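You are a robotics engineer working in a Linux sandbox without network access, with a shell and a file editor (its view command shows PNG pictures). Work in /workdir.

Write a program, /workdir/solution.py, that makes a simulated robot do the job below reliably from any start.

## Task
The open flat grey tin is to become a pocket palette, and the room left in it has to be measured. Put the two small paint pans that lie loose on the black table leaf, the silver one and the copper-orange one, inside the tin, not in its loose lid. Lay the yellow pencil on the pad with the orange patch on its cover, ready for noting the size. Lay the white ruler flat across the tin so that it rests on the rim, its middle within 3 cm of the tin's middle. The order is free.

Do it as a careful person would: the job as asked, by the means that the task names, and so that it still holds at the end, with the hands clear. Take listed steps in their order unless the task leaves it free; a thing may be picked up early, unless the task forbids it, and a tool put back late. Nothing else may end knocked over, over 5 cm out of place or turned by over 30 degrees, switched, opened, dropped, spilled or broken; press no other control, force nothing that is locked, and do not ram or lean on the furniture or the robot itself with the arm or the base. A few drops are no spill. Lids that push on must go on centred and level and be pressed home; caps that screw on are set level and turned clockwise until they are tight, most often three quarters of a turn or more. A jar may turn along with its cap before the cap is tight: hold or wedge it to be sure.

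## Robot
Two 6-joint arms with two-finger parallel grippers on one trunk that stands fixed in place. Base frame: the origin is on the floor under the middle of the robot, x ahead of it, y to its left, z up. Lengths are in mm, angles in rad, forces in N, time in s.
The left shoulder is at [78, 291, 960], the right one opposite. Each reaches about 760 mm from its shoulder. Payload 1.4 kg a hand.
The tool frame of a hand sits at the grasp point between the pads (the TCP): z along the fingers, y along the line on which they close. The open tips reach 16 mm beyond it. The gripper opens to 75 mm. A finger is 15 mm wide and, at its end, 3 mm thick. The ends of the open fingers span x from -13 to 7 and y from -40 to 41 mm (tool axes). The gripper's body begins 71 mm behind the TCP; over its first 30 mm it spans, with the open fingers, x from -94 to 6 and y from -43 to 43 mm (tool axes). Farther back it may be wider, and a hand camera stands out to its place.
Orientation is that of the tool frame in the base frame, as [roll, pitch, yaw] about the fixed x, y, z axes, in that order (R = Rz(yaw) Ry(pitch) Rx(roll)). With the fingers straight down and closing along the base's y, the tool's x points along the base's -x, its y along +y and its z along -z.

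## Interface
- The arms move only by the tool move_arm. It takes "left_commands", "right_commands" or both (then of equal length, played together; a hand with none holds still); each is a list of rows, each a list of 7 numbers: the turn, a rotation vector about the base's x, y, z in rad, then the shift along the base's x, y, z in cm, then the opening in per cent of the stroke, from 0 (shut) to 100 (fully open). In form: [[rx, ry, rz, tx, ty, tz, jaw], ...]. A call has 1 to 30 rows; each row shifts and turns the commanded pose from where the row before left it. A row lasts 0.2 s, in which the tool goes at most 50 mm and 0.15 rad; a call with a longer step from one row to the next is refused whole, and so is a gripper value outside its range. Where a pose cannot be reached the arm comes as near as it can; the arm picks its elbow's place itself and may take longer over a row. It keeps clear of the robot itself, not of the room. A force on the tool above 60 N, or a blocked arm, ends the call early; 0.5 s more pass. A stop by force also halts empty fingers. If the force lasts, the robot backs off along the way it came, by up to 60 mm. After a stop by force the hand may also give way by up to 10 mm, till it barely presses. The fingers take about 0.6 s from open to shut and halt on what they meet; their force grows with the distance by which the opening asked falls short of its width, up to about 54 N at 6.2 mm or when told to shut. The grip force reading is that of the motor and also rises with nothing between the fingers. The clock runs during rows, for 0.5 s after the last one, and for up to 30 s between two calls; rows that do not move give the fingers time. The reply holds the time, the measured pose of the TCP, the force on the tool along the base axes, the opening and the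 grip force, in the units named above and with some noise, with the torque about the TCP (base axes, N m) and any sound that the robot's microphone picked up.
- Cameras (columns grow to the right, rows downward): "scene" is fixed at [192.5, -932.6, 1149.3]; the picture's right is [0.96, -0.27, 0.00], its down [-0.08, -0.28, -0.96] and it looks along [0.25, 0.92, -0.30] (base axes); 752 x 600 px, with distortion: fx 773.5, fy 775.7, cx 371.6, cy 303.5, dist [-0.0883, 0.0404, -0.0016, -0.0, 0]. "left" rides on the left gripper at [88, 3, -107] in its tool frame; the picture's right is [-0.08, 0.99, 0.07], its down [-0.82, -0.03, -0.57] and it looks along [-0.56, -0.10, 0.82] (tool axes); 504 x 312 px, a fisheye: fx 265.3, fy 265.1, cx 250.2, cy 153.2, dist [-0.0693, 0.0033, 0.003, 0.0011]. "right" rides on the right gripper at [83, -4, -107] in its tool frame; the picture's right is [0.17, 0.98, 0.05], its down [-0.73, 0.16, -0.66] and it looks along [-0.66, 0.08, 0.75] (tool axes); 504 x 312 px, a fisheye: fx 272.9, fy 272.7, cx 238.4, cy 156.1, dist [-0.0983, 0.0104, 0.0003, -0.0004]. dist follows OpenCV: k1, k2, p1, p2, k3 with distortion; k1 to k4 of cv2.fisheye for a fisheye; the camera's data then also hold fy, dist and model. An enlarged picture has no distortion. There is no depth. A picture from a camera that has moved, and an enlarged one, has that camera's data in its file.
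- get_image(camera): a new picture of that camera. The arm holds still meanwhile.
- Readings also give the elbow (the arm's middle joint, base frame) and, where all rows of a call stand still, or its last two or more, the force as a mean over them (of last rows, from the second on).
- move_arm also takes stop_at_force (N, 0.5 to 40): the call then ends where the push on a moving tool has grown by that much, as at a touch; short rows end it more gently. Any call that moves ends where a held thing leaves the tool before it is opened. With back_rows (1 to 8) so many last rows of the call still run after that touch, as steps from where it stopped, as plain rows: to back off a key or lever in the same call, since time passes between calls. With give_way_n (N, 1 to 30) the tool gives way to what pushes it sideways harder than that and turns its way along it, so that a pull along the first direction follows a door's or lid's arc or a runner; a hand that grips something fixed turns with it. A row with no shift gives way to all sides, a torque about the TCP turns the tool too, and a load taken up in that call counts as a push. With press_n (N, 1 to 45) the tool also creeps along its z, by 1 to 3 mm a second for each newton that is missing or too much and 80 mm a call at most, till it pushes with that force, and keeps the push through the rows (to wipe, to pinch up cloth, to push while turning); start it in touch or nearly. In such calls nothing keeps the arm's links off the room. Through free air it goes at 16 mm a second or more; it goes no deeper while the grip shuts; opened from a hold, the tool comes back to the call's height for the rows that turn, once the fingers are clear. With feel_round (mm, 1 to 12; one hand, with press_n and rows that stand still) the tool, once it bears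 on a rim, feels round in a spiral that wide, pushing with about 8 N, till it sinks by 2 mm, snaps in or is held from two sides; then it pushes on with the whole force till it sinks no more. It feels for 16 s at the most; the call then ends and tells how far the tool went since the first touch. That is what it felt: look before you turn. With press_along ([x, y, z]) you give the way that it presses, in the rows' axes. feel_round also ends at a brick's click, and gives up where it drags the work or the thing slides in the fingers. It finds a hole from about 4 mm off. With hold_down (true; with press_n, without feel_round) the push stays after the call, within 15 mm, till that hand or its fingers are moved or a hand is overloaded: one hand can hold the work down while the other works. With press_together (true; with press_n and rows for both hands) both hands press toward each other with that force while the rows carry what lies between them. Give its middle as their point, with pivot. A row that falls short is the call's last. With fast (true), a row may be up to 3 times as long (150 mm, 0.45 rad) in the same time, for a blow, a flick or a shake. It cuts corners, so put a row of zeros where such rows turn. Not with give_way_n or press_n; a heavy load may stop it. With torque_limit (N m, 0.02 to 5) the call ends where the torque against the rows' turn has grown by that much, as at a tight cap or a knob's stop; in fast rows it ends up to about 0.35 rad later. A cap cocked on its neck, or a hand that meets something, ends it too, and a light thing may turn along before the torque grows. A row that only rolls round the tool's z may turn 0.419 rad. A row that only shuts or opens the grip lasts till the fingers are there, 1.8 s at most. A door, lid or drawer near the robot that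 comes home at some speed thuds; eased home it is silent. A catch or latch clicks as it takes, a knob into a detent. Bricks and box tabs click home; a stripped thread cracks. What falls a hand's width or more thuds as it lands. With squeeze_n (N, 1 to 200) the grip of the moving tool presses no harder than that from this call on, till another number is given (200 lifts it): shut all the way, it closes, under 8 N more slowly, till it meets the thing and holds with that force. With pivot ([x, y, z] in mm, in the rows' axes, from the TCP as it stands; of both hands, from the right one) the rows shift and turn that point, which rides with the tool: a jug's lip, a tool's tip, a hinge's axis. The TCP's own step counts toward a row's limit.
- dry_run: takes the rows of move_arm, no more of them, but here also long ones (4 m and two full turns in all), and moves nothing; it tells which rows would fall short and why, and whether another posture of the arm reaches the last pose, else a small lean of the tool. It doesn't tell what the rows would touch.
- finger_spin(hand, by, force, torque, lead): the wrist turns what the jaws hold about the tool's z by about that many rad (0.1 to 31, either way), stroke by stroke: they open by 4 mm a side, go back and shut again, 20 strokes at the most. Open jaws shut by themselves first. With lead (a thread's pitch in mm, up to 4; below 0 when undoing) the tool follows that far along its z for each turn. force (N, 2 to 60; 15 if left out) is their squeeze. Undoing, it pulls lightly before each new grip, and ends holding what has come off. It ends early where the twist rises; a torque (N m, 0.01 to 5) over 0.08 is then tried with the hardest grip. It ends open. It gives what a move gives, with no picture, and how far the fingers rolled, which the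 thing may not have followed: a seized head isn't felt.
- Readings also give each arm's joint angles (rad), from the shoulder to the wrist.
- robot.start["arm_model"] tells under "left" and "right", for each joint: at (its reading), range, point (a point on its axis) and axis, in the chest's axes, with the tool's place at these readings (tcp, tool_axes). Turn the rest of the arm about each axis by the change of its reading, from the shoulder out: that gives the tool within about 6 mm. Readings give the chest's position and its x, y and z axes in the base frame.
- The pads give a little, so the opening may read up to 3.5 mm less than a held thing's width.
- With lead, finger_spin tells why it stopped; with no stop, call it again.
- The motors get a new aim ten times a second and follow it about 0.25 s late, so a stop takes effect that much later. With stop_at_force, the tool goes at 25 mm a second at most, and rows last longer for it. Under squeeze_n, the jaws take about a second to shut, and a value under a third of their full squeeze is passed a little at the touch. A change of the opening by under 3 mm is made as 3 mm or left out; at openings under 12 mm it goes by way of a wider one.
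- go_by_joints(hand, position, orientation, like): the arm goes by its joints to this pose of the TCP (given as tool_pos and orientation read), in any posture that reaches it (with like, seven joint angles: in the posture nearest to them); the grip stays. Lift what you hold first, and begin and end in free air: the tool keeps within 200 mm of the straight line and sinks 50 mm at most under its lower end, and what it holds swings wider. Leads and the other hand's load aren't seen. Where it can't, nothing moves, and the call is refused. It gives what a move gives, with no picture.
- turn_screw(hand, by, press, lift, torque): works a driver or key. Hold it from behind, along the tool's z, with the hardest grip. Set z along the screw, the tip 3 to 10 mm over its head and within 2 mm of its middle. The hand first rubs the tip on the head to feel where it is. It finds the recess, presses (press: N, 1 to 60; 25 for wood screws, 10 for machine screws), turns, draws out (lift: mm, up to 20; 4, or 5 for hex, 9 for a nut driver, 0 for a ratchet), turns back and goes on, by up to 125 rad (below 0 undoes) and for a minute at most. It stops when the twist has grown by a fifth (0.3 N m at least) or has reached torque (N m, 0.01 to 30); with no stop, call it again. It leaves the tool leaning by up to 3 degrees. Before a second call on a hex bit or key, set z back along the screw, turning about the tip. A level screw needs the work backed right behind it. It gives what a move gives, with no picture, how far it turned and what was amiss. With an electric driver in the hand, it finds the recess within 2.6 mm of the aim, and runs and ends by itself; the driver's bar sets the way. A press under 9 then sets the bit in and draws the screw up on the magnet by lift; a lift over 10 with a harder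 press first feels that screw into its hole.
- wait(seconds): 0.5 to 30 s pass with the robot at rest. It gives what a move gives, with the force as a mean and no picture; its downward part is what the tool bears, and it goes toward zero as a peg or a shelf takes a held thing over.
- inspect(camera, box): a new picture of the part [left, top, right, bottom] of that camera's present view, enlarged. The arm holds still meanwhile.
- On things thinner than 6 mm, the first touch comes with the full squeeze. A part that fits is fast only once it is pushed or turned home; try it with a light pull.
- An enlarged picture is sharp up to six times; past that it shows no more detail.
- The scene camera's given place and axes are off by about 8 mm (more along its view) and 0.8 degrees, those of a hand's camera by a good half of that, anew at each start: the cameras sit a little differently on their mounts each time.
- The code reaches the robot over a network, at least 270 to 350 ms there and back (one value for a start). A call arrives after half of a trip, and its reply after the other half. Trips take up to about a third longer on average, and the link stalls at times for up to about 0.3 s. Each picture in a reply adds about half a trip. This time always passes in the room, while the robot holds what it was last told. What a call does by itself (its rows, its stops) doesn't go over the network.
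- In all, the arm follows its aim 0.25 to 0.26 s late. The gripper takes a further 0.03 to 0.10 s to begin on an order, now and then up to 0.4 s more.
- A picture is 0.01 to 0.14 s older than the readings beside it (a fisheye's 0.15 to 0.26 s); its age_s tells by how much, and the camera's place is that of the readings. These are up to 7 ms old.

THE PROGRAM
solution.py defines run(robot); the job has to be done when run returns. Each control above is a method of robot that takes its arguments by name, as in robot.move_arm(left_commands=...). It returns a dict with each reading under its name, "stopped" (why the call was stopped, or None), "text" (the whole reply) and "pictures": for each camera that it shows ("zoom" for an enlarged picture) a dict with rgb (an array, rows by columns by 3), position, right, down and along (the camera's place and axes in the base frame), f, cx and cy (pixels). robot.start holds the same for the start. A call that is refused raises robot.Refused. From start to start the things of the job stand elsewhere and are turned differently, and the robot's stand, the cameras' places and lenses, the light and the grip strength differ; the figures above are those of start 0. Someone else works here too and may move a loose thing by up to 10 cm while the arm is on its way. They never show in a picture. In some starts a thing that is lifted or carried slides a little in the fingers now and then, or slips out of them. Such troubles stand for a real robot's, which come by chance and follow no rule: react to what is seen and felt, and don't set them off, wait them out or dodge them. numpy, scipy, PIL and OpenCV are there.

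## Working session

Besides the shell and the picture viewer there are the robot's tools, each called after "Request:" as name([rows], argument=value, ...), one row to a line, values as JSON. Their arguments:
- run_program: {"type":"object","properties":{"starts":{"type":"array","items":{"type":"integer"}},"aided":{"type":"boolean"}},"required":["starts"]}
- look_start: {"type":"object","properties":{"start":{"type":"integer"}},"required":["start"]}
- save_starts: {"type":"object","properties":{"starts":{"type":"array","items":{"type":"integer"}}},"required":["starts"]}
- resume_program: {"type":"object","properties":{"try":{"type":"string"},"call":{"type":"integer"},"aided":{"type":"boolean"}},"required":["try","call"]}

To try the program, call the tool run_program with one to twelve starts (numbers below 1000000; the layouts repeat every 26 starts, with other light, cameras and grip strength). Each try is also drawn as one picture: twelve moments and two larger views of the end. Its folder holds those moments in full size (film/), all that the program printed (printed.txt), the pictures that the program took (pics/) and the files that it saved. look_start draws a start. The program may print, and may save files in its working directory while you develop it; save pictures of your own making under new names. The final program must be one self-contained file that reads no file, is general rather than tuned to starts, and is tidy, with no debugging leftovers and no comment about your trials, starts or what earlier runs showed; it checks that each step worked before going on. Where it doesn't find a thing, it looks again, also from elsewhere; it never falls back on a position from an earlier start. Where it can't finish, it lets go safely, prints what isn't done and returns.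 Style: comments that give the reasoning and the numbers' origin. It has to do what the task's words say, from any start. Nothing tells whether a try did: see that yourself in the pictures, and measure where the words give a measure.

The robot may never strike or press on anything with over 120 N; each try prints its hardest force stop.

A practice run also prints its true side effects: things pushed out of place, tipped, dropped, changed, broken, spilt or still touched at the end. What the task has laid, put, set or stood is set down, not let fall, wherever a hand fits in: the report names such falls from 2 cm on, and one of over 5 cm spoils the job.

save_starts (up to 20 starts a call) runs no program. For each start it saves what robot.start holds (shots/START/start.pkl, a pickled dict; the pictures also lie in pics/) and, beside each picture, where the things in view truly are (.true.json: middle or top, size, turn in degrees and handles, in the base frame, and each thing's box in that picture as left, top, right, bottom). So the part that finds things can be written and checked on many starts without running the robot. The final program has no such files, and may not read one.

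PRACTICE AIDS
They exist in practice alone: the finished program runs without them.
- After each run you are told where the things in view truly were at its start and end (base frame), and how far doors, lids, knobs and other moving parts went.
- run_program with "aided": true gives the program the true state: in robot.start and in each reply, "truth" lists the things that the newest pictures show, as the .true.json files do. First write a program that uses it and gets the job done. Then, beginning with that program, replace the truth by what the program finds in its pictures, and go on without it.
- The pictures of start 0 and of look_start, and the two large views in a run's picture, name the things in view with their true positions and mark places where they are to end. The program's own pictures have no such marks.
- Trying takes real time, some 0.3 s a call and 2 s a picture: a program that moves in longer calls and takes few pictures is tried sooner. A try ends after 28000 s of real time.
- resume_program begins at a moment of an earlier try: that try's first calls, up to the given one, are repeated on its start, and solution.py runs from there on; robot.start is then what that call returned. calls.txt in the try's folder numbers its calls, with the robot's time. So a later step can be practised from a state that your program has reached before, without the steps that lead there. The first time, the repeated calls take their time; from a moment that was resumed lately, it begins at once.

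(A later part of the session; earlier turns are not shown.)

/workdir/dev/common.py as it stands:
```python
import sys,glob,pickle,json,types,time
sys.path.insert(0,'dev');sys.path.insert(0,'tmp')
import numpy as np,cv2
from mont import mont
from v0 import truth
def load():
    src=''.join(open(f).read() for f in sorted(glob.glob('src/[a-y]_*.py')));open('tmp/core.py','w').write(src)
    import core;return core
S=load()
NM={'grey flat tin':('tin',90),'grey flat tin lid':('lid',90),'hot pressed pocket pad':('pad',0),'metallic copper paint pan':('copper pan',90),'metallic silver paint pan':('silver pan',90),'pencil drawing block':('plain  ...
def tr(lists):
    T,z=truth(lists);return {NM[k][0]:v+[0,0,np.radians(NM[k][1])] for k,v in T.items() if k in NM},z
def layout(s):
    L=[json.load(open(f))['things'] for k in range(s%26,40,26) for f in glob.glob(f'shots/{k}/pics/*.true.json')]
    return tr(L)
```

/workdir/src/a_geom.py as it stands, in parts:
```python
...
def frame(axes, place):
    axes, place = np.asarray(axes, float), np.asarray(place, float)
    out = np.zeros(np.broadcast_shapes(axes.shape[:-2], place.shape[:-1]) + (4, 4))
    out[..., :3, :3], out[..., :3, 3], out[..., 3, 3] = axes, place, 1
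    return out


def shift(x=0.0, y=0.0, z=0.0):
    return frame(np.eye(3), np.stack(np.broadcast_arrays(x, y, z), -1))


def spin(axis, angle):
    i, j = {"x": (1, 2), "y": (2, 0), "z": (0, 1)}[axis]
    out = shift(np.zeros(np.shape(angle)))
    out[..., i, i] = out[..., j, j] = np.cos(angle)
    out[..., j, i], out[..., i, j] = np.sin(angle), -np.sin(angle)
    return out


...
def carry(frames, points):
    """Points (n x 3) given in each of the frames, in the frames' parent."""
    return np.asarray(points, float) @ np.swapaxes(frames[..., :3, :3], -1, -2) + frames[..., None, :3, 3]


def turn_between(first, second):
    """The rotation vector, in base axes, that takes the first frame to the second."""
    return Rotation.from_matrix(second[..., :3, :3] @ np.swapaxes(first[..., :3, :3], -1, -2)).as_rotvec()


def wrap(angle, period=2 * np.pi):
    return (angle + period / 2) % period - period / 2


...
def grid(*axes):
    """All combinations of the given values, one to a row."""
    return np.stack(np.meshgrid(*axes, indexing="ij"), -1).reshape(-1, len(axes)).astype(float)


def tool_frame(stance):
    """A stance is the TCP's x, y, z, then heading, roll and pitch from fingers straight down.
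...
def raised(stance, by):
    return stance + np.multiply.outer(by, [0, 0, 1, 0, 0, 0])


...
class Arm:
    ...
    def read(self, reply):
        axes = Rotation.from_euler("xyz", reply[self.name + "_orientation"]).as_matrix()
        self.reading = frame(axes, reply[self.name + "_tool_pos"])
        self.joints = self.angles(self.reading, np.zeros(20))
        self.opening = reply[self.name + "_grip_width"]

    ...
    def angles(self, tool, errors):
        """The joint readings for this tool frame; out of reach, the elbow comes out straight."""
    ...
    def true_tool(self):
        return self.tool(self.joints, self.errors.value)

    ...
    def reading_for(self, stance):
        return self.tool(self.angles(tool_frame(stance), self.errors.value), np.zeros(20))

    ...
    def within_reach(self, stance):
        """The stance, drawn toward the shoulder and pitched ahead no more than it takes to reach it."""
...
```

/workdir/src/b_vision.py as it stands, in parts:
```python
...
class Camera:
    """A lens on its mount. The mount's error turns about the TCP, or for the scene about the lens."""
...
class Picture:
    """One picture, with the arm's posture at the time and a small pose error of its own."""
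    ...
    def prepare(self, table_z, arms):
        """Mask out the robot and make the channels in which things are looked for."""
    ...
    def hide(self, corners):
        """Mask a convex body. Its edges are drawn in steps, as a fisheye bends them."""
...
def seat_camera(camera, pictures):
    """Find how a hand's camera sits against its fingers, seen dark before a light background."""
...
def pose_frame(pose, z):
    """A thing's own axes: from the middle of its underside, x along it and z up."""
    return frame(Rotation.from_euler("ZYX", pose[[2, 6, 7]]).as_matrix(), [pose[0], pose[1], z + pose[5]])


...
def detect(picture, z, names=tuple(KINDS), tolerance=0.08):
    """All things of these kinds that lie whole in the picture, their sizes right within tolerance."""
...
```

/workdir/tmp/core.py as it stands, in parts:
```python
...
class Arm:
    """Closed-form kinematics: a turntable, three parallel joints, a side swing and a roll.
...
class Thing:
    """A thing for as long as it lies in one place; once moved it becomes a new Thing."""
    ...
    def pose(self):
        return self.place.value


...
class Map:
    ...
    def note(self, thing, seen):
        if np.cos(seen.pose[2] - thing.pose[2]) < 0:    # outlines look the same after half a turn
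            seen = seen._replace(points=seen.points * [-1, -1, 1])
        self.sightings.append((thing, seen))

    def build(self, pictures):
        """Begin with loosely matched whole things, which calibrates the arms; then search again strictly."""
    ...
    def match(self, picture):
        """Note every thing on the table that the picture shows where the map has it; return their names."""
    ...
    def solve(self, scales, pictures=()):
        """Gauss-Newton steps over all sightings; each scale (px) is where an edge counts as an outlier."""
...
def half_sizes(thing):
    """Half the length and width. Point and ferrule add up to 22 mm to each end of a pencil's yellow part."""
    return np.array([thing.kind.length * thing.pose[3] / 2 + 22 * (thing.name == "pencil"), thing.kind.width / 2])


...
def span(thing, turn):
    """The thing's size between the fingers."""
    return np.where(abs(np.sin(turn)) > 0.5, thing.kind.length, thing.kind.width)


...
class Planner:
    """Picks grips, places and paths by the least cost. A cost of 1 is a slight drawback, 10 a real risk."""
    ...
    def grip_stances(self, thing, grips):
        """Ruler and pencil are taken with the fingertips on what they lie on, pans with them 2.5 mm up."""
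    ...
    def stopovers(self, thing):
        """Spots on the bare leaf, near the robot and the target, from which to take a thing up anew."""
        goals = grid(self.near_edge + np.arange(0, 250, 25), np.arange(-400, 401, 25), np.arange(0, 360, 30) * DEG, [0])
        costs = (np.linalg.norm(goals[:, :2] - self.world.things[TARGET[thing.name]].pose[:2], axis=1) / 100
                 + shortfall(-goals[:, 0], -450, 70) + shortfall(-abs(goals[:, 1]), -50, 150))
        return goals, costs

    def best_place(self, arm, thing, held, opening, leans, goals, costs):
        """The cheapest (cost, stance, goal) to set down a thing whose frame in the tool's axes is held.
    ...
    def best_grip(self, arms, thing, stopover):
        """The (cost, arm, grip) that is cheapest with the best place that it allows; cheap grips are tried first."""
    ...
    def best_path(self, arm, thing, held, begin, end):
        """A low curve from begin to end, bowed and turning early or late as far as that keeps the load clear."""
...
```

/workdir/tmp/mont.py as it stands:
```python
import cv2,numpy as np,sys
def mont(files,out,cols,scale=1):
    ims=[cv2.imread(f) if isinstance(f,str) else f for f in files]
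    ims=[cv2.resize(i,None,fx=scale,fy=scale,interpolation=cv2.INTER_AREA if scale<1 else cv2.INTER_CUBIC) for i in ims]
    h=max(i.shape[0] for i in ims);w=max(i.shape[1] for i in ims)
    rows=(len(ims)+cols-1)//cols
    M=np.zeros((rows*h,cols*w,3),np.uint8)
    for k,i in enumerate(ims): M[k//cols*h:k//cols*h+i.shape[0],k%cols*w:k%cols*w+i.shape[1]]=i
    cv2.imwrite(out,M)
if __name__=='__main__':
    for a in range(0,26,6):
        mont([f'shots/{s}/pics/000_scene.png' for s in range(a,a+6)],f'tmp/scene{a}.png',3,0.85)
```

```bash
cd /workdir && cat > dev/ed.py <<'E'
def sub(f,a,b):
    import glob
    f=glob.glob(f'/workdir/src/{f}_*.py')[0] if len(f)==1 else f
    s=open(f).read(); assert s.count(a)==1,(f,a,s.count(a)); open(f,'w').write(s.replace(a,b))
E
python - <<'E'
import sys;sys.path.insert(0,'/workdir/dev')
from ed import sub
sub('d',"(pitch / (24 * DEG)) ** 2 + 0.7","(pitch / (24 * DEG)) ** 2 + (pitch / (33 * DEG)) ** 6 + 0.7")
E
cat > src/e_job.py <<'E'
# ---------------------------------------------------------------- the job

TRAVEL = 145    # the empty TCP's height on its way: the fingertips pass 35 mm over a water glass
CARRY = 32      # a load's underside on its way: 14 mm over the tin's rim, and no deep fall if it slips
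# Stances of the left hand; the right one mirrors them. None is lower than the hands may start.
FACING_WALL = (400, 300, 1060, 0, 0, 1.1)
VIEWS = [(330, 140, 990, 0, 0, 0), (440, 170, 945, 0.9, 0.03, 0.03), (430, 330, 950, -0.2, 0, 0.1),
         (460, 360, 945, -1.3, -0.05, 0)]
PARKED = (300, 400, 990, 0, 0, 0)


def debug(*args):
    pass


class Setback(Exception):
    """A step did not work out; the job goes on from a fresh look."""


class Job:
    def __init__(self, robot):
        self.robot = robot
        self.arms = [Arm(name, robot.start) for name in ("left", "right")]
        self.cameras = {arm: Camera(robot.start["pictures"][arm.name if arm else "scene"], arm) for arm in (*self.arms, None)}
        for arm in self.arms:
            arm.lens = self.cameras[arm].mount[:3, 3]
        self.jaws = {arm: arm.opening for arm in self.arms}
        self.world = Map(780)
        self.planner = None
        self.load = None

    # ------------------------------------------------------------ moving

    def send(self, steps, **options):
        """Play rows of turn (rad) and shift (mm) for each arm."""
        for first in range(0, len(next(iter(steps.values()))), 30):
            commands = {arm.name + "_commands": [[*row[:3].tolist(), *(row[3:] / 10).tolist(), float(min(100, 100 * self.jaws[arm] / STROKE))]
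                                                 for row in rows[first:first + 30]] for arm, rows in steps.items()}
            reply = self.robot.move_arm(**commands, **options)
            for arm in self.arms:
                arm.read(reply)
            if reply["stopped"]:
                raise Setback(f"a move was stopped ({reply['stopped']})")

    def follow(self, paths, pace=28):
        """Go through each arm's stances with a soft start and stop, at a mean of pace mm a row.

        The steps count from where the arm is read to be, so a repeat makes up for what friction held back.
        """
        paths = {arm: np.array([arm.unwound(s) for s in (arm.stance(), *path)]) for arm, path in paths.items()}
        # A radian counts as 310 mm, which keeps the fastest row within its limits of 50 mm and 0.15 rad.
        marks = {arm: np.r_[0, np.linalg.norm(np.diff(path, axis=0) * [1, 1, 1, 310, 310, 310], axis=1).cumsum()]
                 for arm, path in paths.items()}
        t = np.linspace(0, 1, int(max(mark[-1] for mark in marks.values()) / pace) + 3)
        t = np.r_[t * t * (3 - 2 * t), 1]
        steps = {}
        for arm, path in paths.items():
            readings = arm.reading_for(np.transpose([np.interp(t * marks[arm][-1], marks[arm], part) for part in path.T]))
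            steps[arm] = np.c_[turn_between(readings[:-1], readings[1:]), np.diff(readings[:, :3, 3], axis=0)]
        self.send(steps)

    def settle(self, arm, stance, tolerance=1.5, pace=12):
        """Go to the stance and correct until within tolerance (mm, at the TCP and 80 mm around it)."""
        for _ in range(6):
            self.follow({arm: [stance]}, pace)
            miss = (arm.unwound(stance) - arm.unwound(arm.stance())) * [1, 1, 0.5, 80, 80, 40]
            debug("  settle", miss)
            if abs(miss).max() < tolerance:
                break

    def touch_down(self, arm, stance):
        """Sink to the stance and on, until the hand stops following; return how far above the stance that is.

        The arm yields 1.7 mm a newton, so the last step of 2.5 mm presses with under 2 N.
        """
        self.follow({arm: [stance]}, 4)
        for _ in range(8):
            height = arm.stance()[2]
            self.follow({arm: [raised(stance, height - 2.5 - stance[2])]})
            debug("  touch", (arm.unwound(arm.stance()) - arm.unwound(stance)) * [1, 1, 1, 57, 57, 57])
            if arm.stance()[2] > height - 0.7:
                break
        return arm.stance()[2] - stance[2]

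    def set_jaws(self, arm, opening):
        self.jaws[arm] = opening
        self.send({arm: np.zeros((2, 6))}, squeeze_n=30)

    def aloft(self, arm, stance):
        return arm.within_reach(raised(stance, max(self.world.z + TRAVEL - stance[2], 0)))

    def travel(self, arm, stance):
        """Up, across and down to the stance, with an empty hand and the other one out of the way."""
        for other in self.arms:
            if other is not arm:
                self.park(other)
        self.follow({arm: [self.aloft(arm, arm.stance()), self.aloft(arm, stance)]})
        self.follow({arm: [stance]}, 18)

    def park(self, arm):
        if np.linalg.norm((arm.stance() - arm.own(PARKED))[:3]) > 40:
            self.follow({arm: [self.aloft(arm, arm.stance()), arm.own(PARKED)]})

    # ------------------------------------------------------------ looking

    def picture(self, arm):
        """A new picture from this arm's camera, or for None from the scene's."""
        name = arm.name if arm else "scene"
        picture = Picture(self.cameras[arm], self.robot.get_image(camera=name)["pictures"][name])
        picture.prepare(self.world.z, self.arms)
        return picture

    def survey(self):
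        fingers = {arm: [] for arm in self.arms}
        for opening in (STROKE, 26):
            self.jaws = dict.fromkeys(self.arms, opening)
            self.follow({arm: [arm.own(FACING_WALL)] for arm in self.arms})
            self.send({arm: np.zeros((2, 6)) for arm in self.arms})
            for arm in self.arms:
                fingers[arm].append(self.picture(arm))
        for arm in self.arms:
            if not seat_camera(self.cameras[arm], fingers[arm]):
                debug("NOT SEATED", arm.name)
        pictures = [self.picture(None)]
        self.jaws = dict.fromkeys(self.arms, 0)
        for view in VIEWS:
            self.follow({arm: [arm.own(view)] for arm in self.arms})
            pictures += [self.picture(arm) for arm in self.arms]
        self.world.build(pictures)
        self.planner = Planner(self.world, pictures)
        debug("map", self)

    def look(self, arm, wanted):
        """Refine the map by a new picture, which has to show the wanted thing where the map has it."""
        picture = self.picture(arm)
        if self.load:
            thing, held = self.load
            picture.hide(carry(arm.true_tool() @ held, grid([-1, 1], [-1, 1], [0, 1]) * [*half_sizes(thing) + 3, thing.kind.height]))
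        seen = self.world.match(picture)
        self.world.solve((4, 2, 1, 0.5), [picture])
        debug("look", self, arm, wanted, seen, picture)
        if wanted and wanted not in seen:
            for found in detect(picture, self.world.z, [wanted])[:1]:
                self.world.things[wanted] = Thing(wanted, found.pose)
                self.world.note(self.world.things[wanted], found)
            raise Setback(f"the {wanted} is not where it was")

    # ------------------------------------------------------------ handling

    def pick(self, arm, name, grip):
        def aim(above):
            return raised(self.planner.grip_stances(thing, [grip])[0], above)

        thing = self.world.things[name]
        width = float(span(thing, grip.turn))
        self.jaws[arm] = width + 2 * grip.play
        self.travel(arm, arm.within_reach(aim(55)))
        self.look(arm, name)
        self.settle(arm, aim(22))
        self.look(arm, name)
        if name in PANS:
            self.settle(arm, aim(0), pace=4)
        else:
            self.touch_down(arm, aim(0))
        self.look(arm, None)
        self.set_jaws(arm, 0)
        debug("gripped", arm.opening)
        if not -4.5 < arm.opening - width < 3:
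            raise Setback(f"the fingers missed the {name}")
        # Shutting has centred the thing and turned it square to the fingers.
        stance, tool = arm.stance(), arm.true_tool()
        pinch = shift(*carry(tool, [PINCH])[0])
        squaring = pinch @ spin("z", wrap(stance[3] - thing.pose[2] - grip.turn)) @ np.linalg.inv(pinch)
        held = np.linalg.inv(tool) @ squaring @ pose_frame(thing.pose, self.world.z)
        held[1, 3] = 0
        self.load = self.world.things.pop(name), held
        self.follow({arm: [raised(stance, CARRY - thing.pose[5])]}, 6)

    def put(self, arm, stopover):
        def plan():
            goals, costs = self.planner.stopovers(thing) if stopover else self.planner.goals(thing)
            cost, stance, goal = self.planner.best_place(arm, thing, self.load[1], arm.opening, leans, goals, costs)
            debug("place", cost, stance)
            if stance is None:
                raise Setback(f"no place for the {thing.name} is within reach")
            return stance, goal

        thing = self.load[0]
        leans = arm.stance()[4:] + grid([0], np.arange(-6, 7, 1.5) * DEG)
        leans = leans[leans[:, 1] < 43 * DEG]
        self.look(arm, None)
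        stance, goal = plan()
        path = self.planner.best_path(arm, thing, self.load[1], arm.stance(), raised(stance, CARRY - goal[3]))
        self.follow({arm: path}, 16)
        self.look(arm, TARGET[thing.name])
        stance, goal = plan()
        self.settle(arm, raised(stance, CARRY - goal[3] - 6))
        above = self.touch_down(arm, stance)
        self.look(arm, None)
        debug("set down", above, arm.opening)
        self.set_jaws(arm, arm.opening + 10)
        self.load = None
        self.world.things[thing.name] = Thing(thing.name, np.r_[goal[:3], thing.pose[3:5], goal[3], 0, 0])
        self.follow({arm: [raised(arm.stance(), 25), arm.within_reach(raised(arm.stance(), 70))]}, 8)
        self.look(arm, None)

    def transfer(self, name):
        for stopover in (False, True):
            cost, arm, grip = self.planner.best_grip(self.arms, self.world.things[name], stopover)
            if arm:
                debug("plan", name, cost, arm.name, np.array(grip))
                self.pick(arm, name, grip)
                self.put(arm, stopover)
                return
        raise Setback(f"the {name} is out of reach")

    def work(self):
        self.survey()
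        for name in TARGET:
            for _ in range(2):
                try:
                    self.transfer(name)
                    break
                except Setback as setback:
                    print("SETBACK", setback)
                    self.picture(None)
                    if self.load:
                        return
        for arm in self.arms:
            self.park(arm)


def run(robot):
    Job(robot).work()
E
cat > dev/tail.py <<'E'


# ================= dev only
import pickle as _pickle, time as _time, traceback as _tb
np.set_printoptions(precision=1, suppress=True, linewidth=200)
_LOG = []; _TRUE = {}; _LOOKS = []
_NM = {'grey flat tin': ('tin', 90), 'hot pressed pocket pad': ('pad', 0), 'metallic copper paint pan': ('copper pan', 90),
       'metallic silver paint pan': ('silver pan', 90), 'white ruler': ('ruler', 0), 'pencil': ('pencil', 0)}


def debug(*args):
    n = len(_LOG)
    if args[0] == "map":
        w = args[1].world
        print(n, "map z%.1f" % w.z, {k: np.r_[t.pose[:2], t.pose[2] / DEG].round().tolist() for k, t in w.things.items()})
    elif args[0] == "look":
        _, job, arm, wanted, seen, picture = args
        w = job.world
        _LOOKS.append((n, wanted, seen, picture, {k: t.pose.copy() for k, t in w.things.items()}, w.z, picture.frame.copy(), job.load, arm and arm.true_tool()))
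        print(n, "look", arm and arm.name, wanted, seen, "z%.1f" % w.z, w.things[wanted].pose * [1, 1, 57.3, 100, 100, 1, 57.3, 57.3] if wanted in w.things else "")
    else:
        print(n, *[round(float(a), 2) if isinstance(a, float) else a for a in args])


def _note_truth(reply):
    for t in reply.get('truth') or []:
        if 'centre' in t:
            v = np.array([*t['centre'], t.get('yaw', 0), t.get('tilt', 0)], float); old = _TRUE.get(t['name'])
            if old is not None and abs(v - old).max() > 1.5: print(len(_LOG), '    TRUE', t['name'], old, '->', v)
            if old is None or abs(v - old).max() > 1.5: _TRUE[t['name']] = v


class _Proxy:
    def __init__(s, r): s.r = r; s.start = r.start; s.Refused = r.Refused; _note_truth(r.start)
    def __getattr__(s, name):
        def call(**kw):
            try: reply = getattr(s.r, name)(**kw)
            except s.Refused as e:
                _LOG.append((name, kw, str(e))); print(len(_LOG), 'REFUSED', e); raise
            _LOG.append((name, kw, {**reply, 'pictures': {k: {a: b for a, b in v.items() if a != 'rgb'} for k, v in (reply.get('pictures') or {}).items()}}))
            extra = [l for l in reply['text'].split('\n') if l and not l.startswith(('time_s', 'left_', 'right_', 'left joints', 'right joints', 'chest'))]
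            if name == 'move_arm' and (extra or reply['stopped']): print(len(_LOG), '    TEXT', extra, reply['stopped'])
            _note_truth(reply)
            return reply
        return call


_run = run
def run(robot):
    t0 = _time.process_time()
    try: _run(_Proxy(robot))
    except Exception: print('CRASH', _tb.format_exc())
    print('calls', len(_LOG), 'cpu %.0f' % (_time.process_time() - t0))
    if not hasattr(robot, 'replaying'): _pickle.dump((robot.start, _LOG), open('log.pkl', 'wb'))
E
cat > dev/build.sh <<'E'
cd /workdir; cat src/[a-y]_*.py > solution.py; [ "$1" = final ] || cat dev/tail.py >> solution.py; python -c "import ast;ast.parse(open('solution.py').read())"; wc -l solution.py
E
python - <<'E'
import sys;sys.path.insert(0,'/workdir/dev')
from ed import sub
sub('a','''    def unwound(self''','''    def own(self, stance):
        """A stance of the left hand, mirrored if this is the right one."""
        return np.multiply(stance, [1.0, self.side, 1, self.side, self.side, 1])

    def unwound(self''')
E
sh dev/build.sh
```

```text
1222 solution.py
```

Request:
run_program(starts=[0], aided=true)

```text
start 0: the program ran to its end; ended at 223 s after 116 calls; force stops 0; side effects: none; picture: runs/006_start0/film.png
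truly, at the start (base frame, mm): metallic silver paint pan middle [357.0, 134.0, 786.0], turned -174.0 degrees; grey flat tin top [479.0, 79.0, 783.0], turned 29.0 degrees; metallic copper paint pan middle [376.0, -38.0, 786.0], turned 85.0 degrees; pencil middle [533.0, -350.0, 784.0], turned 56.0 degrees; hot pressed pocket pad middle [396.0, -134.0, 786.0]; white ruler middle [399.0, 206.0, 782.0], turned 1.0 degrees; grey flat tin middle [479.0, 79.0, 789.0], turned 29.0 degrees; grey flat tin lid middle [654.0, 143.0, 784.0], turned -109.0 degrees; sponge middle [605.0, 358.0, 795.0]; water glass middle [612.0, -217.0, 826.0], turned -101.0 degrees; pencil drawing block middle [632.0, -68.0, 784.0], turned -85.0 degrees
truly, at the end (base frame, mm): metallic silver paint pan middle [468.0, 97.0, 790.0], turned -61.0 degrees; grey flat tin top [479.0, 76.0, 783.0], turned 29.0 degrees; metallic copper paint pan middle [485.0, 61.0, 790.0], turned 119.0 degrees; pencil middle [374.0, -129.0, 794.0], turned -11.0 degrees; hot pressed pocket pad middle [395.0, -133.0, 786.0]; white ruler middle [476.0, 79.0, 799.0], turned 59.0 degrees; grey flat tin middle [479.0, 76.0, 789.0], turned 29.0 degrees; sponge middle [605.0, 358.0, 795.0]; water glass middle [612.0, -217.0, 826.0], turned -101.0 degrees; wooden sketch box middle [685.0, -423.0, 804.0], turned -89.0 degrees
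truly, parts that move: lid stay turns from 0 (shut) to 145 (open) degrees: 145 at the start, 145 to 145 on the way, 145 at the end; lid stay turns from 0 (shut) to 145 (open) degrees: 145 at the start, 145 to 145 on the way, 145 at the end; lid stay turns from 0 (shut) to 145 (open) degrees: 145 at the start, 145 to 145 on the way, 145 at the end; first elastic loop slides from 0 (shut) to 5 (open) mm: -0 at the start, -0 to -0 on the way, -0 at the end; second elastic loop slides from 0 (shut) to 5 (open) mm: -0 at the start, -0 to -0 on the way, -0 at the end; third elastic loop slides from 0 (shut) to 5 (open) mm: -0 at the start, -0 to -0 on the way, -0 at the end; fourth elastic loop slides from 0 (shut) to 5 (open) mm: -0 at the start, -0 to -0 on the way, -0 at the end
74. -129.  810.  -11.   21.]
84   settle [ 0.2 -0.3  0.3  0.4  0.3 -0. ]
85     TRUE pencil [ 374. -129.  810.  -11.   21.] -> [ 374. -129.  797.  -11.   21.]
86     TRUE pencil [ 374. -129.  797.  -11.   21.] -> [ 374. -129.  795.  -11.   21.]
86   touch [ 0.3  0.3 -1.1 -0.1  0.1  0.1]
87   touch [ 0.2  0.7 -2.1 -0.1  0.2  0.2]
88     TRUE pencil [ 374. -129.  795.  -11.   21.] -> [ 374. -129.  792.  -11.   20.]
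88   touch [ 0.1  0.2 -4.1  0.1 -0.   0.2]
89   touch [ 0.9 -0.4 -4.6  0.1 -0.   0.2]
90 look right None ['tin', 'ruler', 'pad'] z777.4 
90 set down -4.64 6.3
91     TRUE pencil [ 374. -129.  792.  -11.   20.] -> [ 376. -127.  794.  -12.    7.]
92     TRUE pencil [ 376. -127.  794.  -12.    7.] -> [ 374. -129.  794.  -11.    9.]
93 look right None ['tin', 'ruler', 'pad', 'plain block', 'copper pan'] z777.4 
93 plan ruler 1.17 left [0.  0.  0.  0.  0.3 9. ]
97 look left ruler ['tin', 'ruler', 'pad', 'plain block', 'silver pan', 'pencil'] z777.5 [394.7 207.5   1.   99.7  99.5   0.   -0.   -0. ]
98   settle [-0.2 -0.3  0.1 -0.  -0.3 -0. ]
99 look left ruler ['tin', 'ruler', 'pad', 'plain block', 'silver pan'] z777.6 [394.5 207.4   1.   99.7  99.5   0.   -0.   -0. ]
101   touch [0.9 0.3 0.6 0.1 0.  0.1]
102 look left None ['tin', 'ruler', 'pad', 'plain block', 'silver pan'] z777.7 
103     TRUE white ruler [399. 206. 782.   1.   0.] -> [399. 208. 782.   1.   0.]
103 gripped 31.1
104     TRUE white ruler [399. 208. 782.   1.   0.] -> [390. 210. 799.   1.   2.]
105 look left None ['tin', 'pad', 'plain block', 'silver pan'] z777.6 
105 place 1.08 [475.1  79.  813.6   1.    0.    0.3]
106     TRUE white ruler [390. 210. 799.   1.   2.] -> [483.  78. 824.  59.   1.]
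107 look left tin ['tin', 'plain block', 'silver pan'] z777.6 [475.6  79.7 119.7 101.3 101.1  -0.    0.   -0. ]
107 place 1.08 [475.4  79.  813.6   1.    0.    0.3]
108     TRUE white ruler [483.  78. 824.  59.   1.] -> [480.  78. 811.  59.   0.]
108   settle [-1.3  1.3 -1.6 -0.1  0.5 -0.3]
109     TRUE white ruler [480.  78. 811.  59.   0.] -> [479.  77. 808.  59.   0.]
109   settle [-1.2  0.7  0.1 -0.3 -0.1 -0.1]
110     TRUE white ruler [479.  77. 808.  59.   0.] -> [478.  78. 799.  59.   0.]
111   touch [-0.5 -0.1 -1.1  0.1  0.1  0.1]
112 look left None ['tin', 'plain block', 'silver pan', 'copper pan'] z777.5 
112 set down -1.15 31.1
114     TRUE white ruler [478.  78. 799.  59.   0.] -> [476.  79. 799.  59.   0.]
115 look left None ['tin', 'plain block', 'ruler'] z777.5 
calls 116 cpu 24
```

```bash
cd /workdir && head -95 runs/006_start0/printed.txt | cut -c1-150 | grep -v " look"; wc -l src/*
```

```text
17     TRUE lid stay [ 743. -345.  854.    0.    0.] -> [ 826. -347.  880.    0.    0.]
18     TRUE lid stay [ 826. -347.  880.    0.    0.] -> [ 743. -345.  854.    0.    0.]
18     TRUE lid stay [ 743. -345.  854.    0.    0.] -> [ 826. -347.  880.    0.    0.]
19     TRUE lid stay [ 826. -347.  880.    0.    0.] -> [ 743. -345.  854.    0.    0.]
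19     TRUE lid stay [ 743. -345.  854.    0.    0.] -> [ 826. -347.  880.    0.    0.]
20     TRUE lid stay [ 826. -347.  880.    0.    0.] -> [ 743. -345.  854.    0.    0.]
21     TRUE lid stay [ 743. -345.  854.    0.    0.] -> [ 826. -347.  880.    0.    0.]
21 map z780.0 {'tin': [473.0, 79.0, 120.0], 'silver pan': [352.0, 133.0, 96.0], 'copper pan': [372.0, -37.0, 176.0], 'ruler': [392.0, 205.0, 1.0], 'pa
21 plan silver pan 0.07 left [3.1 0.  0.  0.  0.  9. ]
26   settle [-0.   1.3  0.6 -0.1 -0.3 -0.1]
28   settle [-0.2  0.5 -0.2 -0.2 -0.3 -0.1]
30 gripped 25.2
31     TRUE metallic silver paint pan [ 357.  134.  786. -174.    0.] -> [ 352.  137.  807. -174.    2.]
32 place 0.13 [466.   97.9 803.2   0.5  -0.    0. ]
33     TRUE metallic silver paint pan [ 352.  137.  807. -174.    2.] -> [423. 111. 824. -79.   1.]
34     TRUE metallic silver paint pan [423. 111. 824. -79.   1.] -> [470.  95. 829. -62.   1.]
35 place 0.13 [466.3  98.  802.7   0.5  -0.    0. ]
36     TRUE metallic silver paint pan [470.  95. 829. -62.   1.] -> [469.  98. 813. -61.   1.]
36   settle [-1.1 -0.3 -0.4 -0.3 -0.7 -0.1]
37     TRUE metallic silver paint pan [469.  98. 813. -61.   1.] -> [469.  98. 792. -61.   1.]
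38   touch [ 0.3 -0.1  0.8  0.2 -0.2  0. ]
39   touch [ 0.4 -0.2  0.7  0.2 -0.2  0. ]
40 set down 0.74 25.2
41     TRUE metallic silver paint pan [469.  98. 792. -61.   1.] -> [469.  98. 790. -61.   0.]
43 plan copper pan 0.31 left [3.1 0.  0.  0.  0.1 9. ]
47   settle [-0.6  0.5 -0.2  0.3  0.4 -0.2]
49   settle [ 0.3 -0.1  0.3  0.3 -0.3  0.2]
51 gripped 25.2
52     TRUE metallic copper paint pan [376. -38. 786.  85.   0.] -> [370. -32. 801.  85.   2.]
53 place 0.19 [489.   56.  801.3   0.5   0.    0.1]
54     TRUE metallic copper paint pan [370. -32. 801.  85.   2.] -> [493.  49. 833. 119.   1.]
55 place 0.17 [486.   61.2 801.4   0.5   0.    0.1]
56     TRUE metallic copper paint pan [493.  49. 833. 119.   1.] -> [488.  58. 810. 120.   2.]
56   settle [-0.5  1.4  1.1 -0.2 -0.7 -0.2]
57     TRUE metallic copper paint pan [488.  58. 810. 120.   2.] -> [490.  59. 795. 120.   1.]
58     TRUE metallic copper paint pan [490.  59. 795. 120.   1.] -> [488.  60. 790. 120.   1.]
58   touch [ 0.3  0.2  0.7  0.4 -0.2  0. ]
59   touch [-0.4  0.3  0.4 -0.  -0.1 -0.1]
60 set down 0.43 25.2
61     TRUE metallic copper paint pan [488.  60. 790. 120.   1.] -> [489.  58. 790. 119.   0.]
61     TRUE grey flat tin [479.  79. 789.  29.   0.] -> [480.  76. 789.  29.   0.]
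62     TRUE metallic copper paint pan [489.  58. 790. 119.   0.] -> [485.  61. 790. 119.   0.]
63 plan pencil 8.28 right [ 0.   0.   0.  -0.1  0.4  9. ]
65     TRUE lid stay [ 826. -347.  880.    0.    0.] -> [ 743. -345.  854.    0.    0.]
65     TRUE lid stay [ 743. -345.  854.    0.    0.] -> [ 826. -347.  880.    0.    0.]
66     TRUE lid stay [ 826. -347.  880.    0.    0.] -> [ 743. -345.  854.    0.    0.]
66     TRUE lid stay [ 743. -345.  854.    0.    0.] -> [ 826. -347.  880.    0.    0.]
67     TRUE lid stay [ 826. -347.  880.    0.    0.] -> [ 743. -345.  854.    0.    0.]
67     TRUE lid stay [ 743. -345.  854.    0.    0.] -> [ 826. -347.  880.    0.    0.]
SETBACK the pencil is not where it was
68     TRUE lid stay [ 826. -347.  880.    0.    0.] -> [ 743. -345.  854.    0.    0.]
68     TRUE lid stay [ 743. -345.  854.    0.    0.] -> [ 826. -347.  880.    0.    0.]
68 plan pencil 8.97 right [  0.  -15.    0.   -0.1   0.4   9. ]
69     TRUE lid stay [ 826. -347.  880.    0.    0.] -> [ 743. -345.  854.    0.    0.]
69     TRUE lid stay [ 743. -345.  854.    0.    0.] -> [ 826. -347.  880.    0.    0.]
70     TRUE lid stay [ 826. -347.  880.    0.    0.] -> [ 743. -345.  854.    0.    0.]
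70     TRUE lid stay [ 743. -345.  854.    0.    0.] -> [ 826. -347.  880.    0.    0.]
71     TRUE lid stay [ 826. -347.  880.    0.    0.] -> [ 743. -345.  854.    0.    0.]
71     TRUE lid stay [ 743. -345.  854.    0.    0.] -> [ 826. -347.  880.    0.    0.]
72     TRUE lid stay [ 826. -347.  880.    0.    0.] -> [ 743. -345.  854.    0.    0.]
72     TRUE lid stay [ 743. -345.  854.    0.    0.] -> [ 826. -347.  880.    0.    0.]
72   settle [-0.8 -0.2  0.3  0.  -0.1 -0.1]
73     TRUE lid stay [ 826. -347.  880.    0.    0.] -> [ 743. -345.  854.    0.    0.]
73     TRUE lid stay [ 743. -345.  854.    0.    0.] -> [ 826. -347.  880.    0.    0.]
74     TRUE lid stay [ 826. -347.  880.    0.    0.] -> [ 743. -345.  854.    0.    0.]
74     TRUE lid stay [ 743. -345.  854.    0.    0.] -> [ 826. -347.  880.    0.    0.]
75     TRUE lid stay [ 826. -347.  880.    0.    0.] -> [ 743. -345.  854.    0.    0.]
75     TRUE lid stay [ 743. -345.  854.    0.    0.] -> [ 826. -347.  880.    0.    0.]
75   touch [ 0.4  0.8  1.2 -0.1 -0.1  0.1]
76     TRUE lid stay [ 826. -347.  880.    0.    0.] -> [ 743. -345.  854.    0.    0.]
76     TRUE lid stay [ 743. -345.  854.    0.    0.] -> [ 826. -347.  880.    0.    0.]
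77     TRUE pencil [ 533. -350.  784.   56.    0.] -> [ 525. -345.  784.   56.   22.]
77     TRUE lid stay [ 826. -347.  880.    0.    0.] -> [ 743. -345.  854.    0.    0.]
77     TRUE lid stay [ 743. -345.  854.    0.    0.] -> [ 826. -347.  880.    0.    0.]
77 gripped 6.3
78     TRUE pencil [ 525. -345.  784.   56.   22.] -> [ 524. -347.  796.   55.   23.]
78     TRUE lid stay [ 826. -347.  880.    0.    0.] -> [ 743. -345.  854.    0.    0.]
  232 src/a_geom.py
  370 src/b_vision.py
  119 src/c_map.py
  213 src/d_plan.py
  234 src/e_job.py
 1168 total
```

```bash
cd /workdir && python -c "
import sys;sys.path.insert(0,'tmp')
from mont import mont
import glob
f=sorted(glob.glob('runs/006_start0/pics/*.png'))[16:]
print(len(f))
f=[x for i,x in enumerate(f) if i%7 in(1,3,4,5,6)]
mont(f,'tmp/h.png',5,0.78)
"
```

```text
30
```

View /workdir/tmp/h.png

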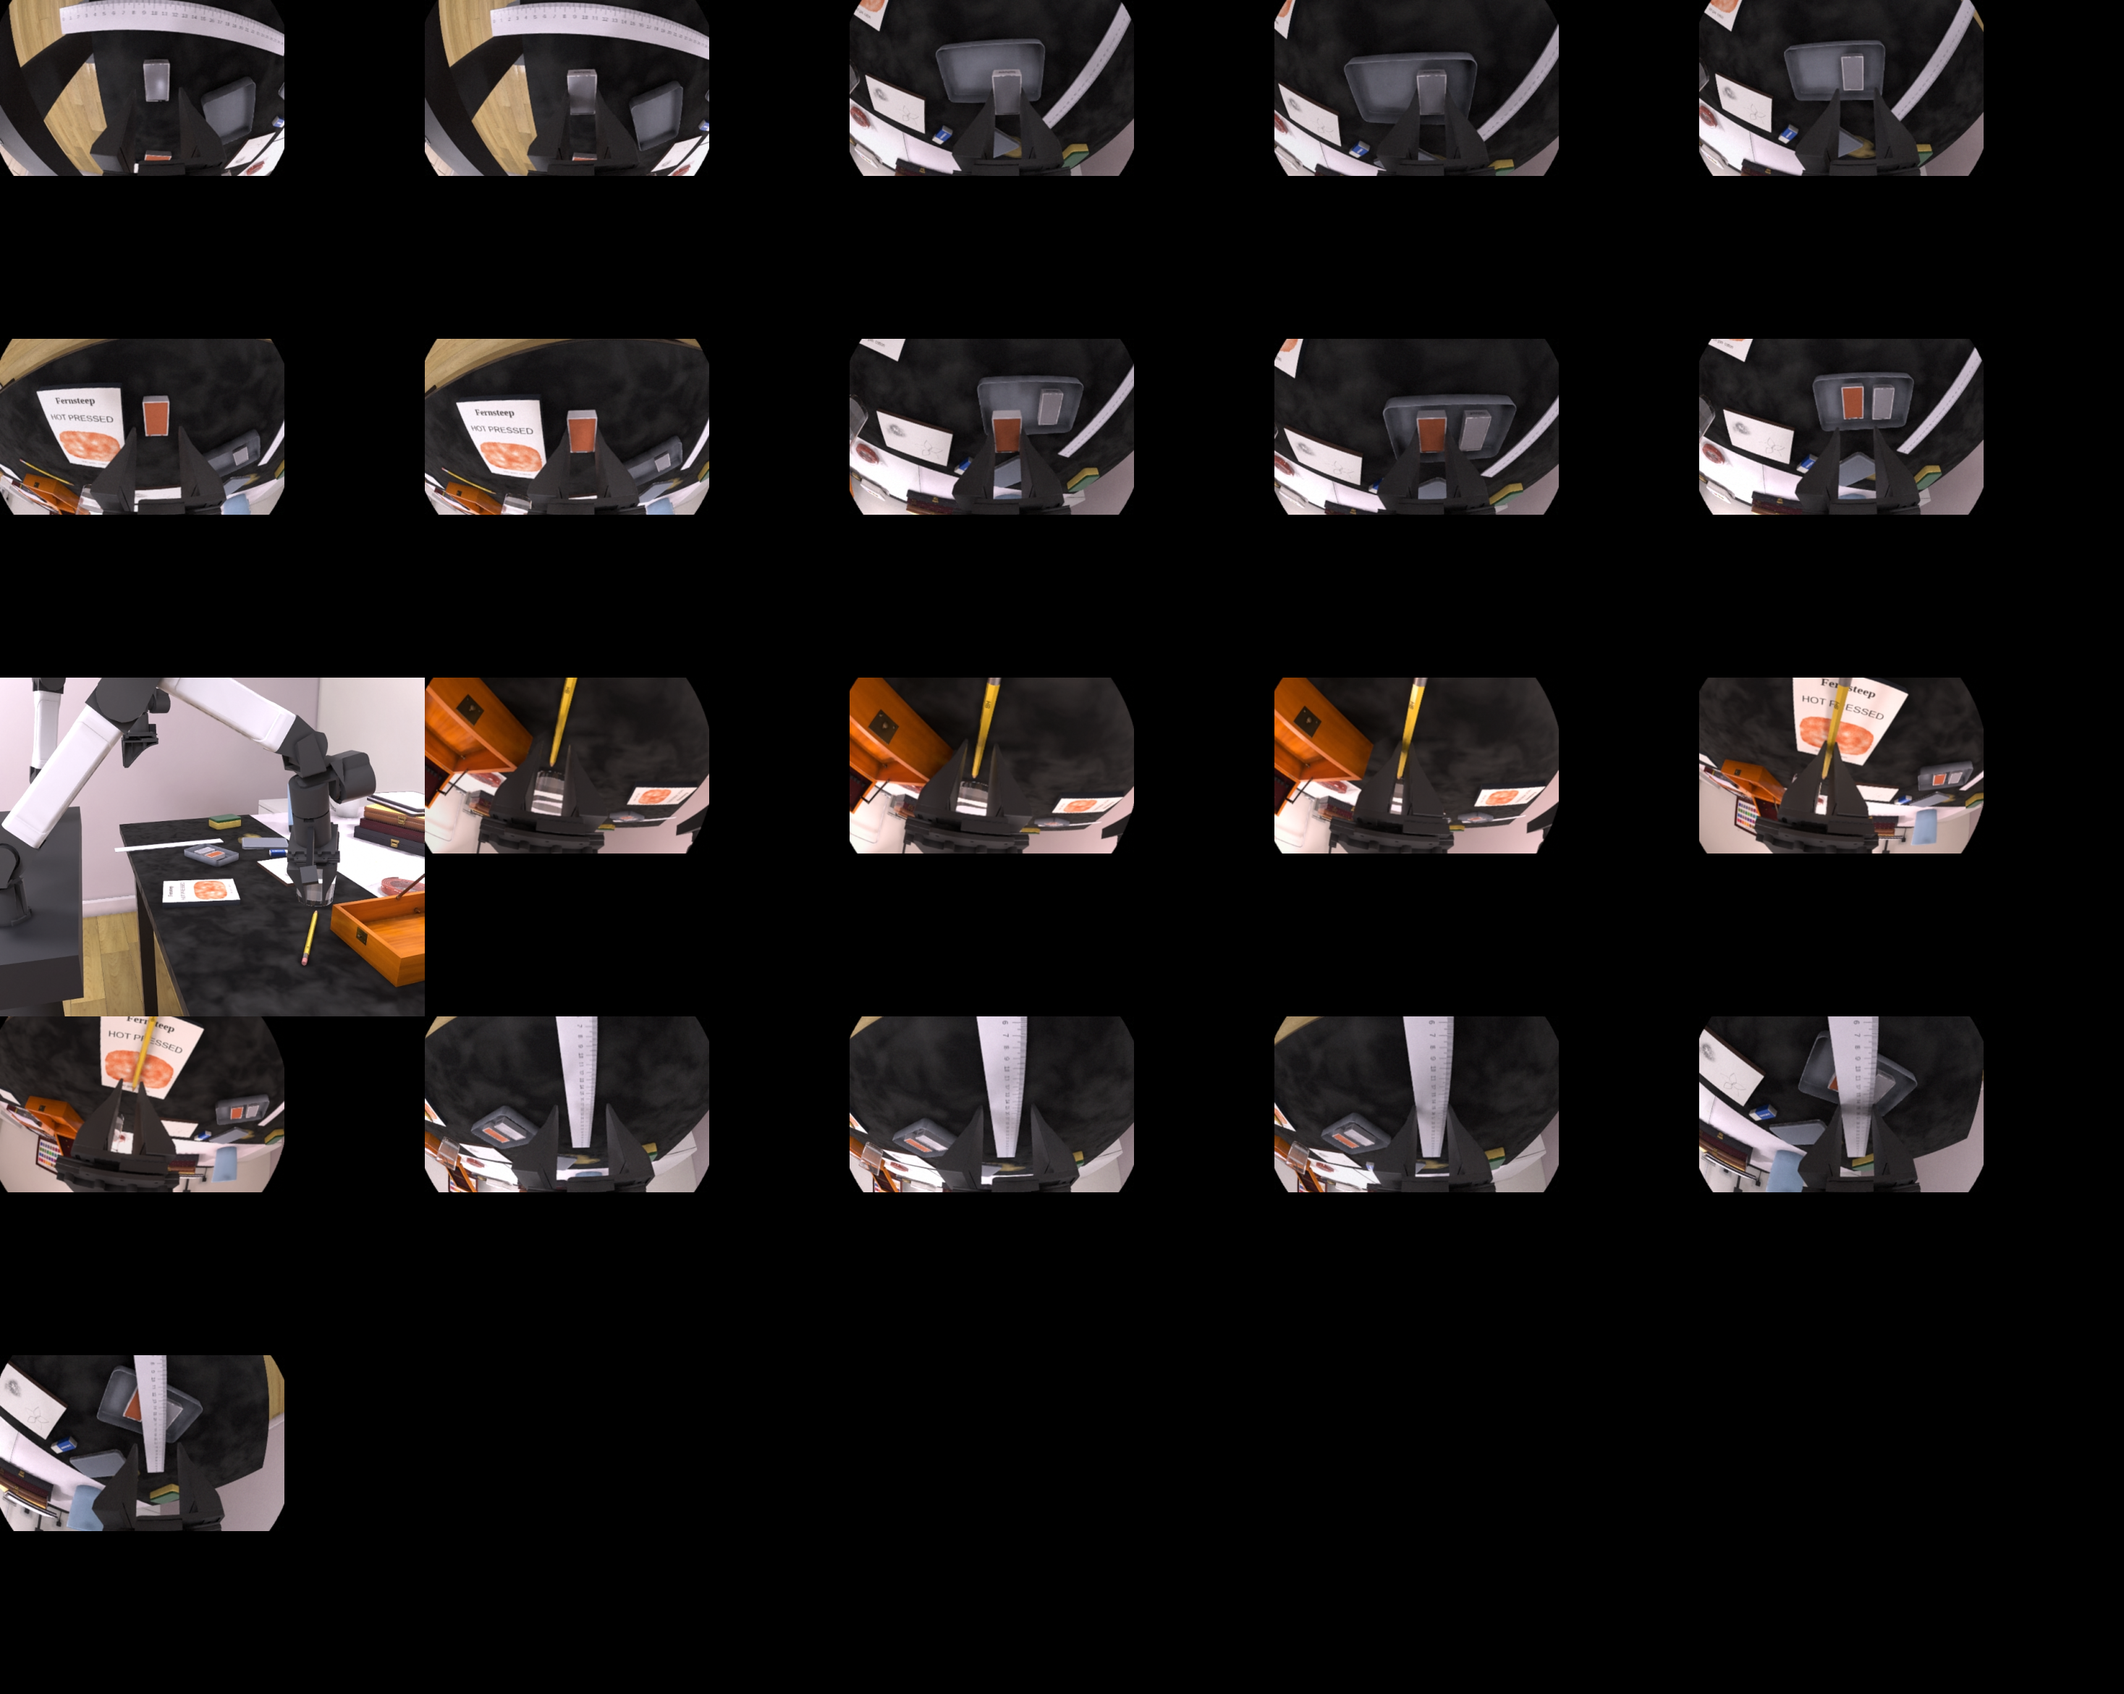

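```bash
cd /workdir && sed -i "s/if 'centre' in t:/if 'centre' in t and t['name'] != 'lid stay':/" dev/tail.py && cat > dev/t_lag.py <<'E'
from common import *
from scipy.spatial.transform import Rotation as R
np.set_printoptions(precision=1,suppress=True,linewidth=200)
Z=np.zeros(20)
for run in sorted(glob.glob('runs/00[45]_*')):
    st,L=pickle.load(open(f'{run}/log.pkl','rb'))
    out=[]
    for h in('left','right'):
        a=S.Arm(h,st);D=[];G=[];Q=[]
        for l in L:
            if l[0]=='move' and l[1]==h:
                q0=a.joints;a.read(l[4]);qc=a.angles(S.tool_frame([*l[2],l[3][0],l[3][2],l[3][1]]),Z)
                D.append(a.joints-q0);G.append(qc-a.joints);Q.append(a.joints)
        D=np.array(D);G=np.array(G)*1000
        p=np.array([np.median(G[D[:,j]>.03,j]) if (D[:,j]>.03).any() else np.nan for j in range(6)]);m=np.array([np.median(G[D[:,j]<-.03,j]) if (D[:,j]<-.03).any() else np.nan for j in range(6)])
        out+=[(p-m)/2,(p+m)/2]
    print(run[-7:],*out)
st,L=pickle.load(open('runs/006_start0/log.pkl','rb'))
a=S.Arm('left',st);C=a.reading.copy()
for i,(n,kw,r) in enumerate(L):
    if 'left_commands' in kw and i<64:
        for row in kw['left_commands']:
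            C[:3,:3]=R.from_rotvec(row[:3]).as_matrix()@C[:3,:3];C[:3,3]+=np.array(row[3:6])*10
        q0=a.joints;a.read(r)
        print(i+1,' '.join('%5d %5.1f |'%x for x in zip((a.joints-q0)*1000,(a.angles(C,Z)-a.joints)*1000)),r['left_wrist_force'])
E
python dev/t_lag.py
```

```text
_start0 [ 3.3  8.   7.3 -1.4  3.2  4.9] [ 2.8  2.4 -1.8 -1.5  0.3  1.9] [3.8 8.4 9.1 4.  6.1 5.9] [-1.1  3.9 -7.1  5.7  0.8 -1.7]
start12 [ 1.9 13.  12.3  9.1  4.   4.5] [ -0.1   4.9 -11.2  11.    0.6  -0.2] [ 1.6 10.3 11.4  2.3  5.1  5.3] [  2.8   4.4 -10.5   2.8   0.    2. ]
_start3 [ 2.8 11.1  2.8  0.5  5.6  4.4] [  1.3   8.9 -15.1   6.6   0.3   0.9] [3.6 8.9 4.6 1.9 4.7 4. ] [-1.2 -1.9 -2.1  2.8 -1.2 -0.3]
start52 [5.2 7.5 2.8 7.1 3.8 7.5] [ 0.1 -3.7  8.8 -8.1 -0.2  2. ] [3.2 8.3 8.3 7.9 5.9 5.6] [ 1.5  1.2  1.  -4.5 -1.4  0.9]
start54 [4.5 8.7 3.8 4.2 3.4 6.5] [-0.4 -0.8  2.  -0.8  0.3 -0.5] [3.5 8.3 4.3 6.3 4.6 7.1] [-0.2  1.4 -1.2  0.9 -2.6  0.9]
start55 [4.3 8.5 2.9 4.  4.6 5.7] [-1.1 -4.3  3.8 -0.8  2.4 -0. ] [3.7 7.2 2.3 3.3 nan 4.9] [-1.4 -4.1  6.  -3.   nan -3.7]
start57 [2.5 9.3 6.3 4.8 nan 6. ] [ 1.  -1.5  4.  -2.9  nan  1.6] [ 1.8 10.1  8.6  6.6  nan  5.7] [-1.5  1.4 -4.6  1.5  nan -3.6]
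start58 [2.3 7.5 4.5 3.7 4.4 3.7] [ 1.8  1.1 -1.4 -2.5  1.2  0.9] [ 4.5 12.9 11.4  5.8  nan  3.2] [-3.2 -3.7  4.9 -3.5  nan -1.8]
start62 [3.3 9.6 5.2 5.4 nan 7.6] [ 3.1 -3.5  3.4 -3.5  nan  0.1] [2.4 5.3 5.7 6.3 nan 5. ] [-3.7  1.6 -3.4  1.6  nan -0.4]
start66 [3.2 8.8 4.7 2.6 nan 5.7] [ 0.8  1.  -4.2  1.4  nan  0.7] [ 4.2 13.4 10.6  8.1  nan  5.7] [-0.  -0.5 -0.7  1.9  nan -0.2]
start68 [0.9 7.7 4.9 4.4 2.9 4.9] [ 0.1  3.6 -3.3 -0.1  1.6  2.3] [ 5.  10.2  9.3  6.4  nan  5.9] [-0.6  0.9 -4.6  1.6  nan -0.8]
start72 [3.6 9.8 7.7 8.1 4.7 5.8] [ 0.5 -2.6  3.4 -2.5  1.5  0.2] [ 4.6 10.   9.4  6.1  nan  8.1] [-0.1  0.3 -2.2 -1.6  nan -2.2]
start73 [ 3.5 10.4  6.3  7.2  nan  5.5] [ 1.9 -0.2  2.  -1.6  nan  0.4] [3.7 8.3 3.4 4.8 4.6 6.8] [-0.  -1.9  3.5 -2.3 -1.4 -1.9]
start74 [ 5.  11.6  7.   6.3  5.6  7.1] [-0.6 -1.7  5.5 -5.6  2.6 -0.6] [5.1 8.6 5.5 6.3 4.5 6.6] [-0.8 -2.   5.5 -3.1 -0.4  1.7]
start75 [4.3 9.5 5.7 5.5 4.1 3.5] [-0.5  1.3  0.4 -1.8  2.2  2.5] [3.6 9.9 5.  4.8 nan 7.9] [-0.3 -1.4  3.6 -3.   nan -0.9]Traceback (most recent call last):
  File "/workdir/dev/t_lag.py", line 18, in <module>
    st,L=pickle.load(open('runs/006_start0/log.pkl','rb'))
                     ~~~~^^^^^^^^^^^^^^^^^^^^^^^^^^^^^^^^
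FileNotFoundError: [Errno 2] No such file or directory: 'runs/006_start0/log.pkl'
```

```bash
cd /workdir && ls -la runs/006_start0; tail -3 runs/006_start0/printed.txt; head -3 runs/006_start0/calls.txt
```

```text
total 1396
drwxr-xr-x  4 agent agent    4096 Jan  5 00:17 .
drwxr-xr-x 19 agent agent    4096 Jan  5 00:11 ..
-rw-r--r--  1 agent agent    2312 Jan  1  1970 calls.txt
drwxr-xr-x  2 agent agent    4096 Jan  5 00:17 film
-rw-r--r--  1 agent agent 1330014 Jan  1  1970 film.png
drwxr-xr-x  2 agent agent    4096 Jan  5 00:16 pics
-rw-r--r--  1 agent agent   11006 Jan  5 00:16 printed.txt
-rw-r--r--  1 agent agent   63811 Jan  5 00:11 solution.py
114     TRUE white ruler [478.  78. 799.  59.   0.] -> [476.  79. 799.  59.   0.]
115 look left None ['tin', 'plain block', 'ruler'] z777.5 
calls 116 cpu 24
1 4.3 s move_arm
2 5.5 s move_arm
3 5.8 s get_image
```

```bash
cd /workdir && sed -i "s/if not hasattr(robot, 'replaying'):/if not _REPLAY:/; s/^_LOG = \[\];/_REPLAY = False; _LOG = [];/" dev/tail.py && sh dev/build.sh
```

```text
1222 solution.py
```

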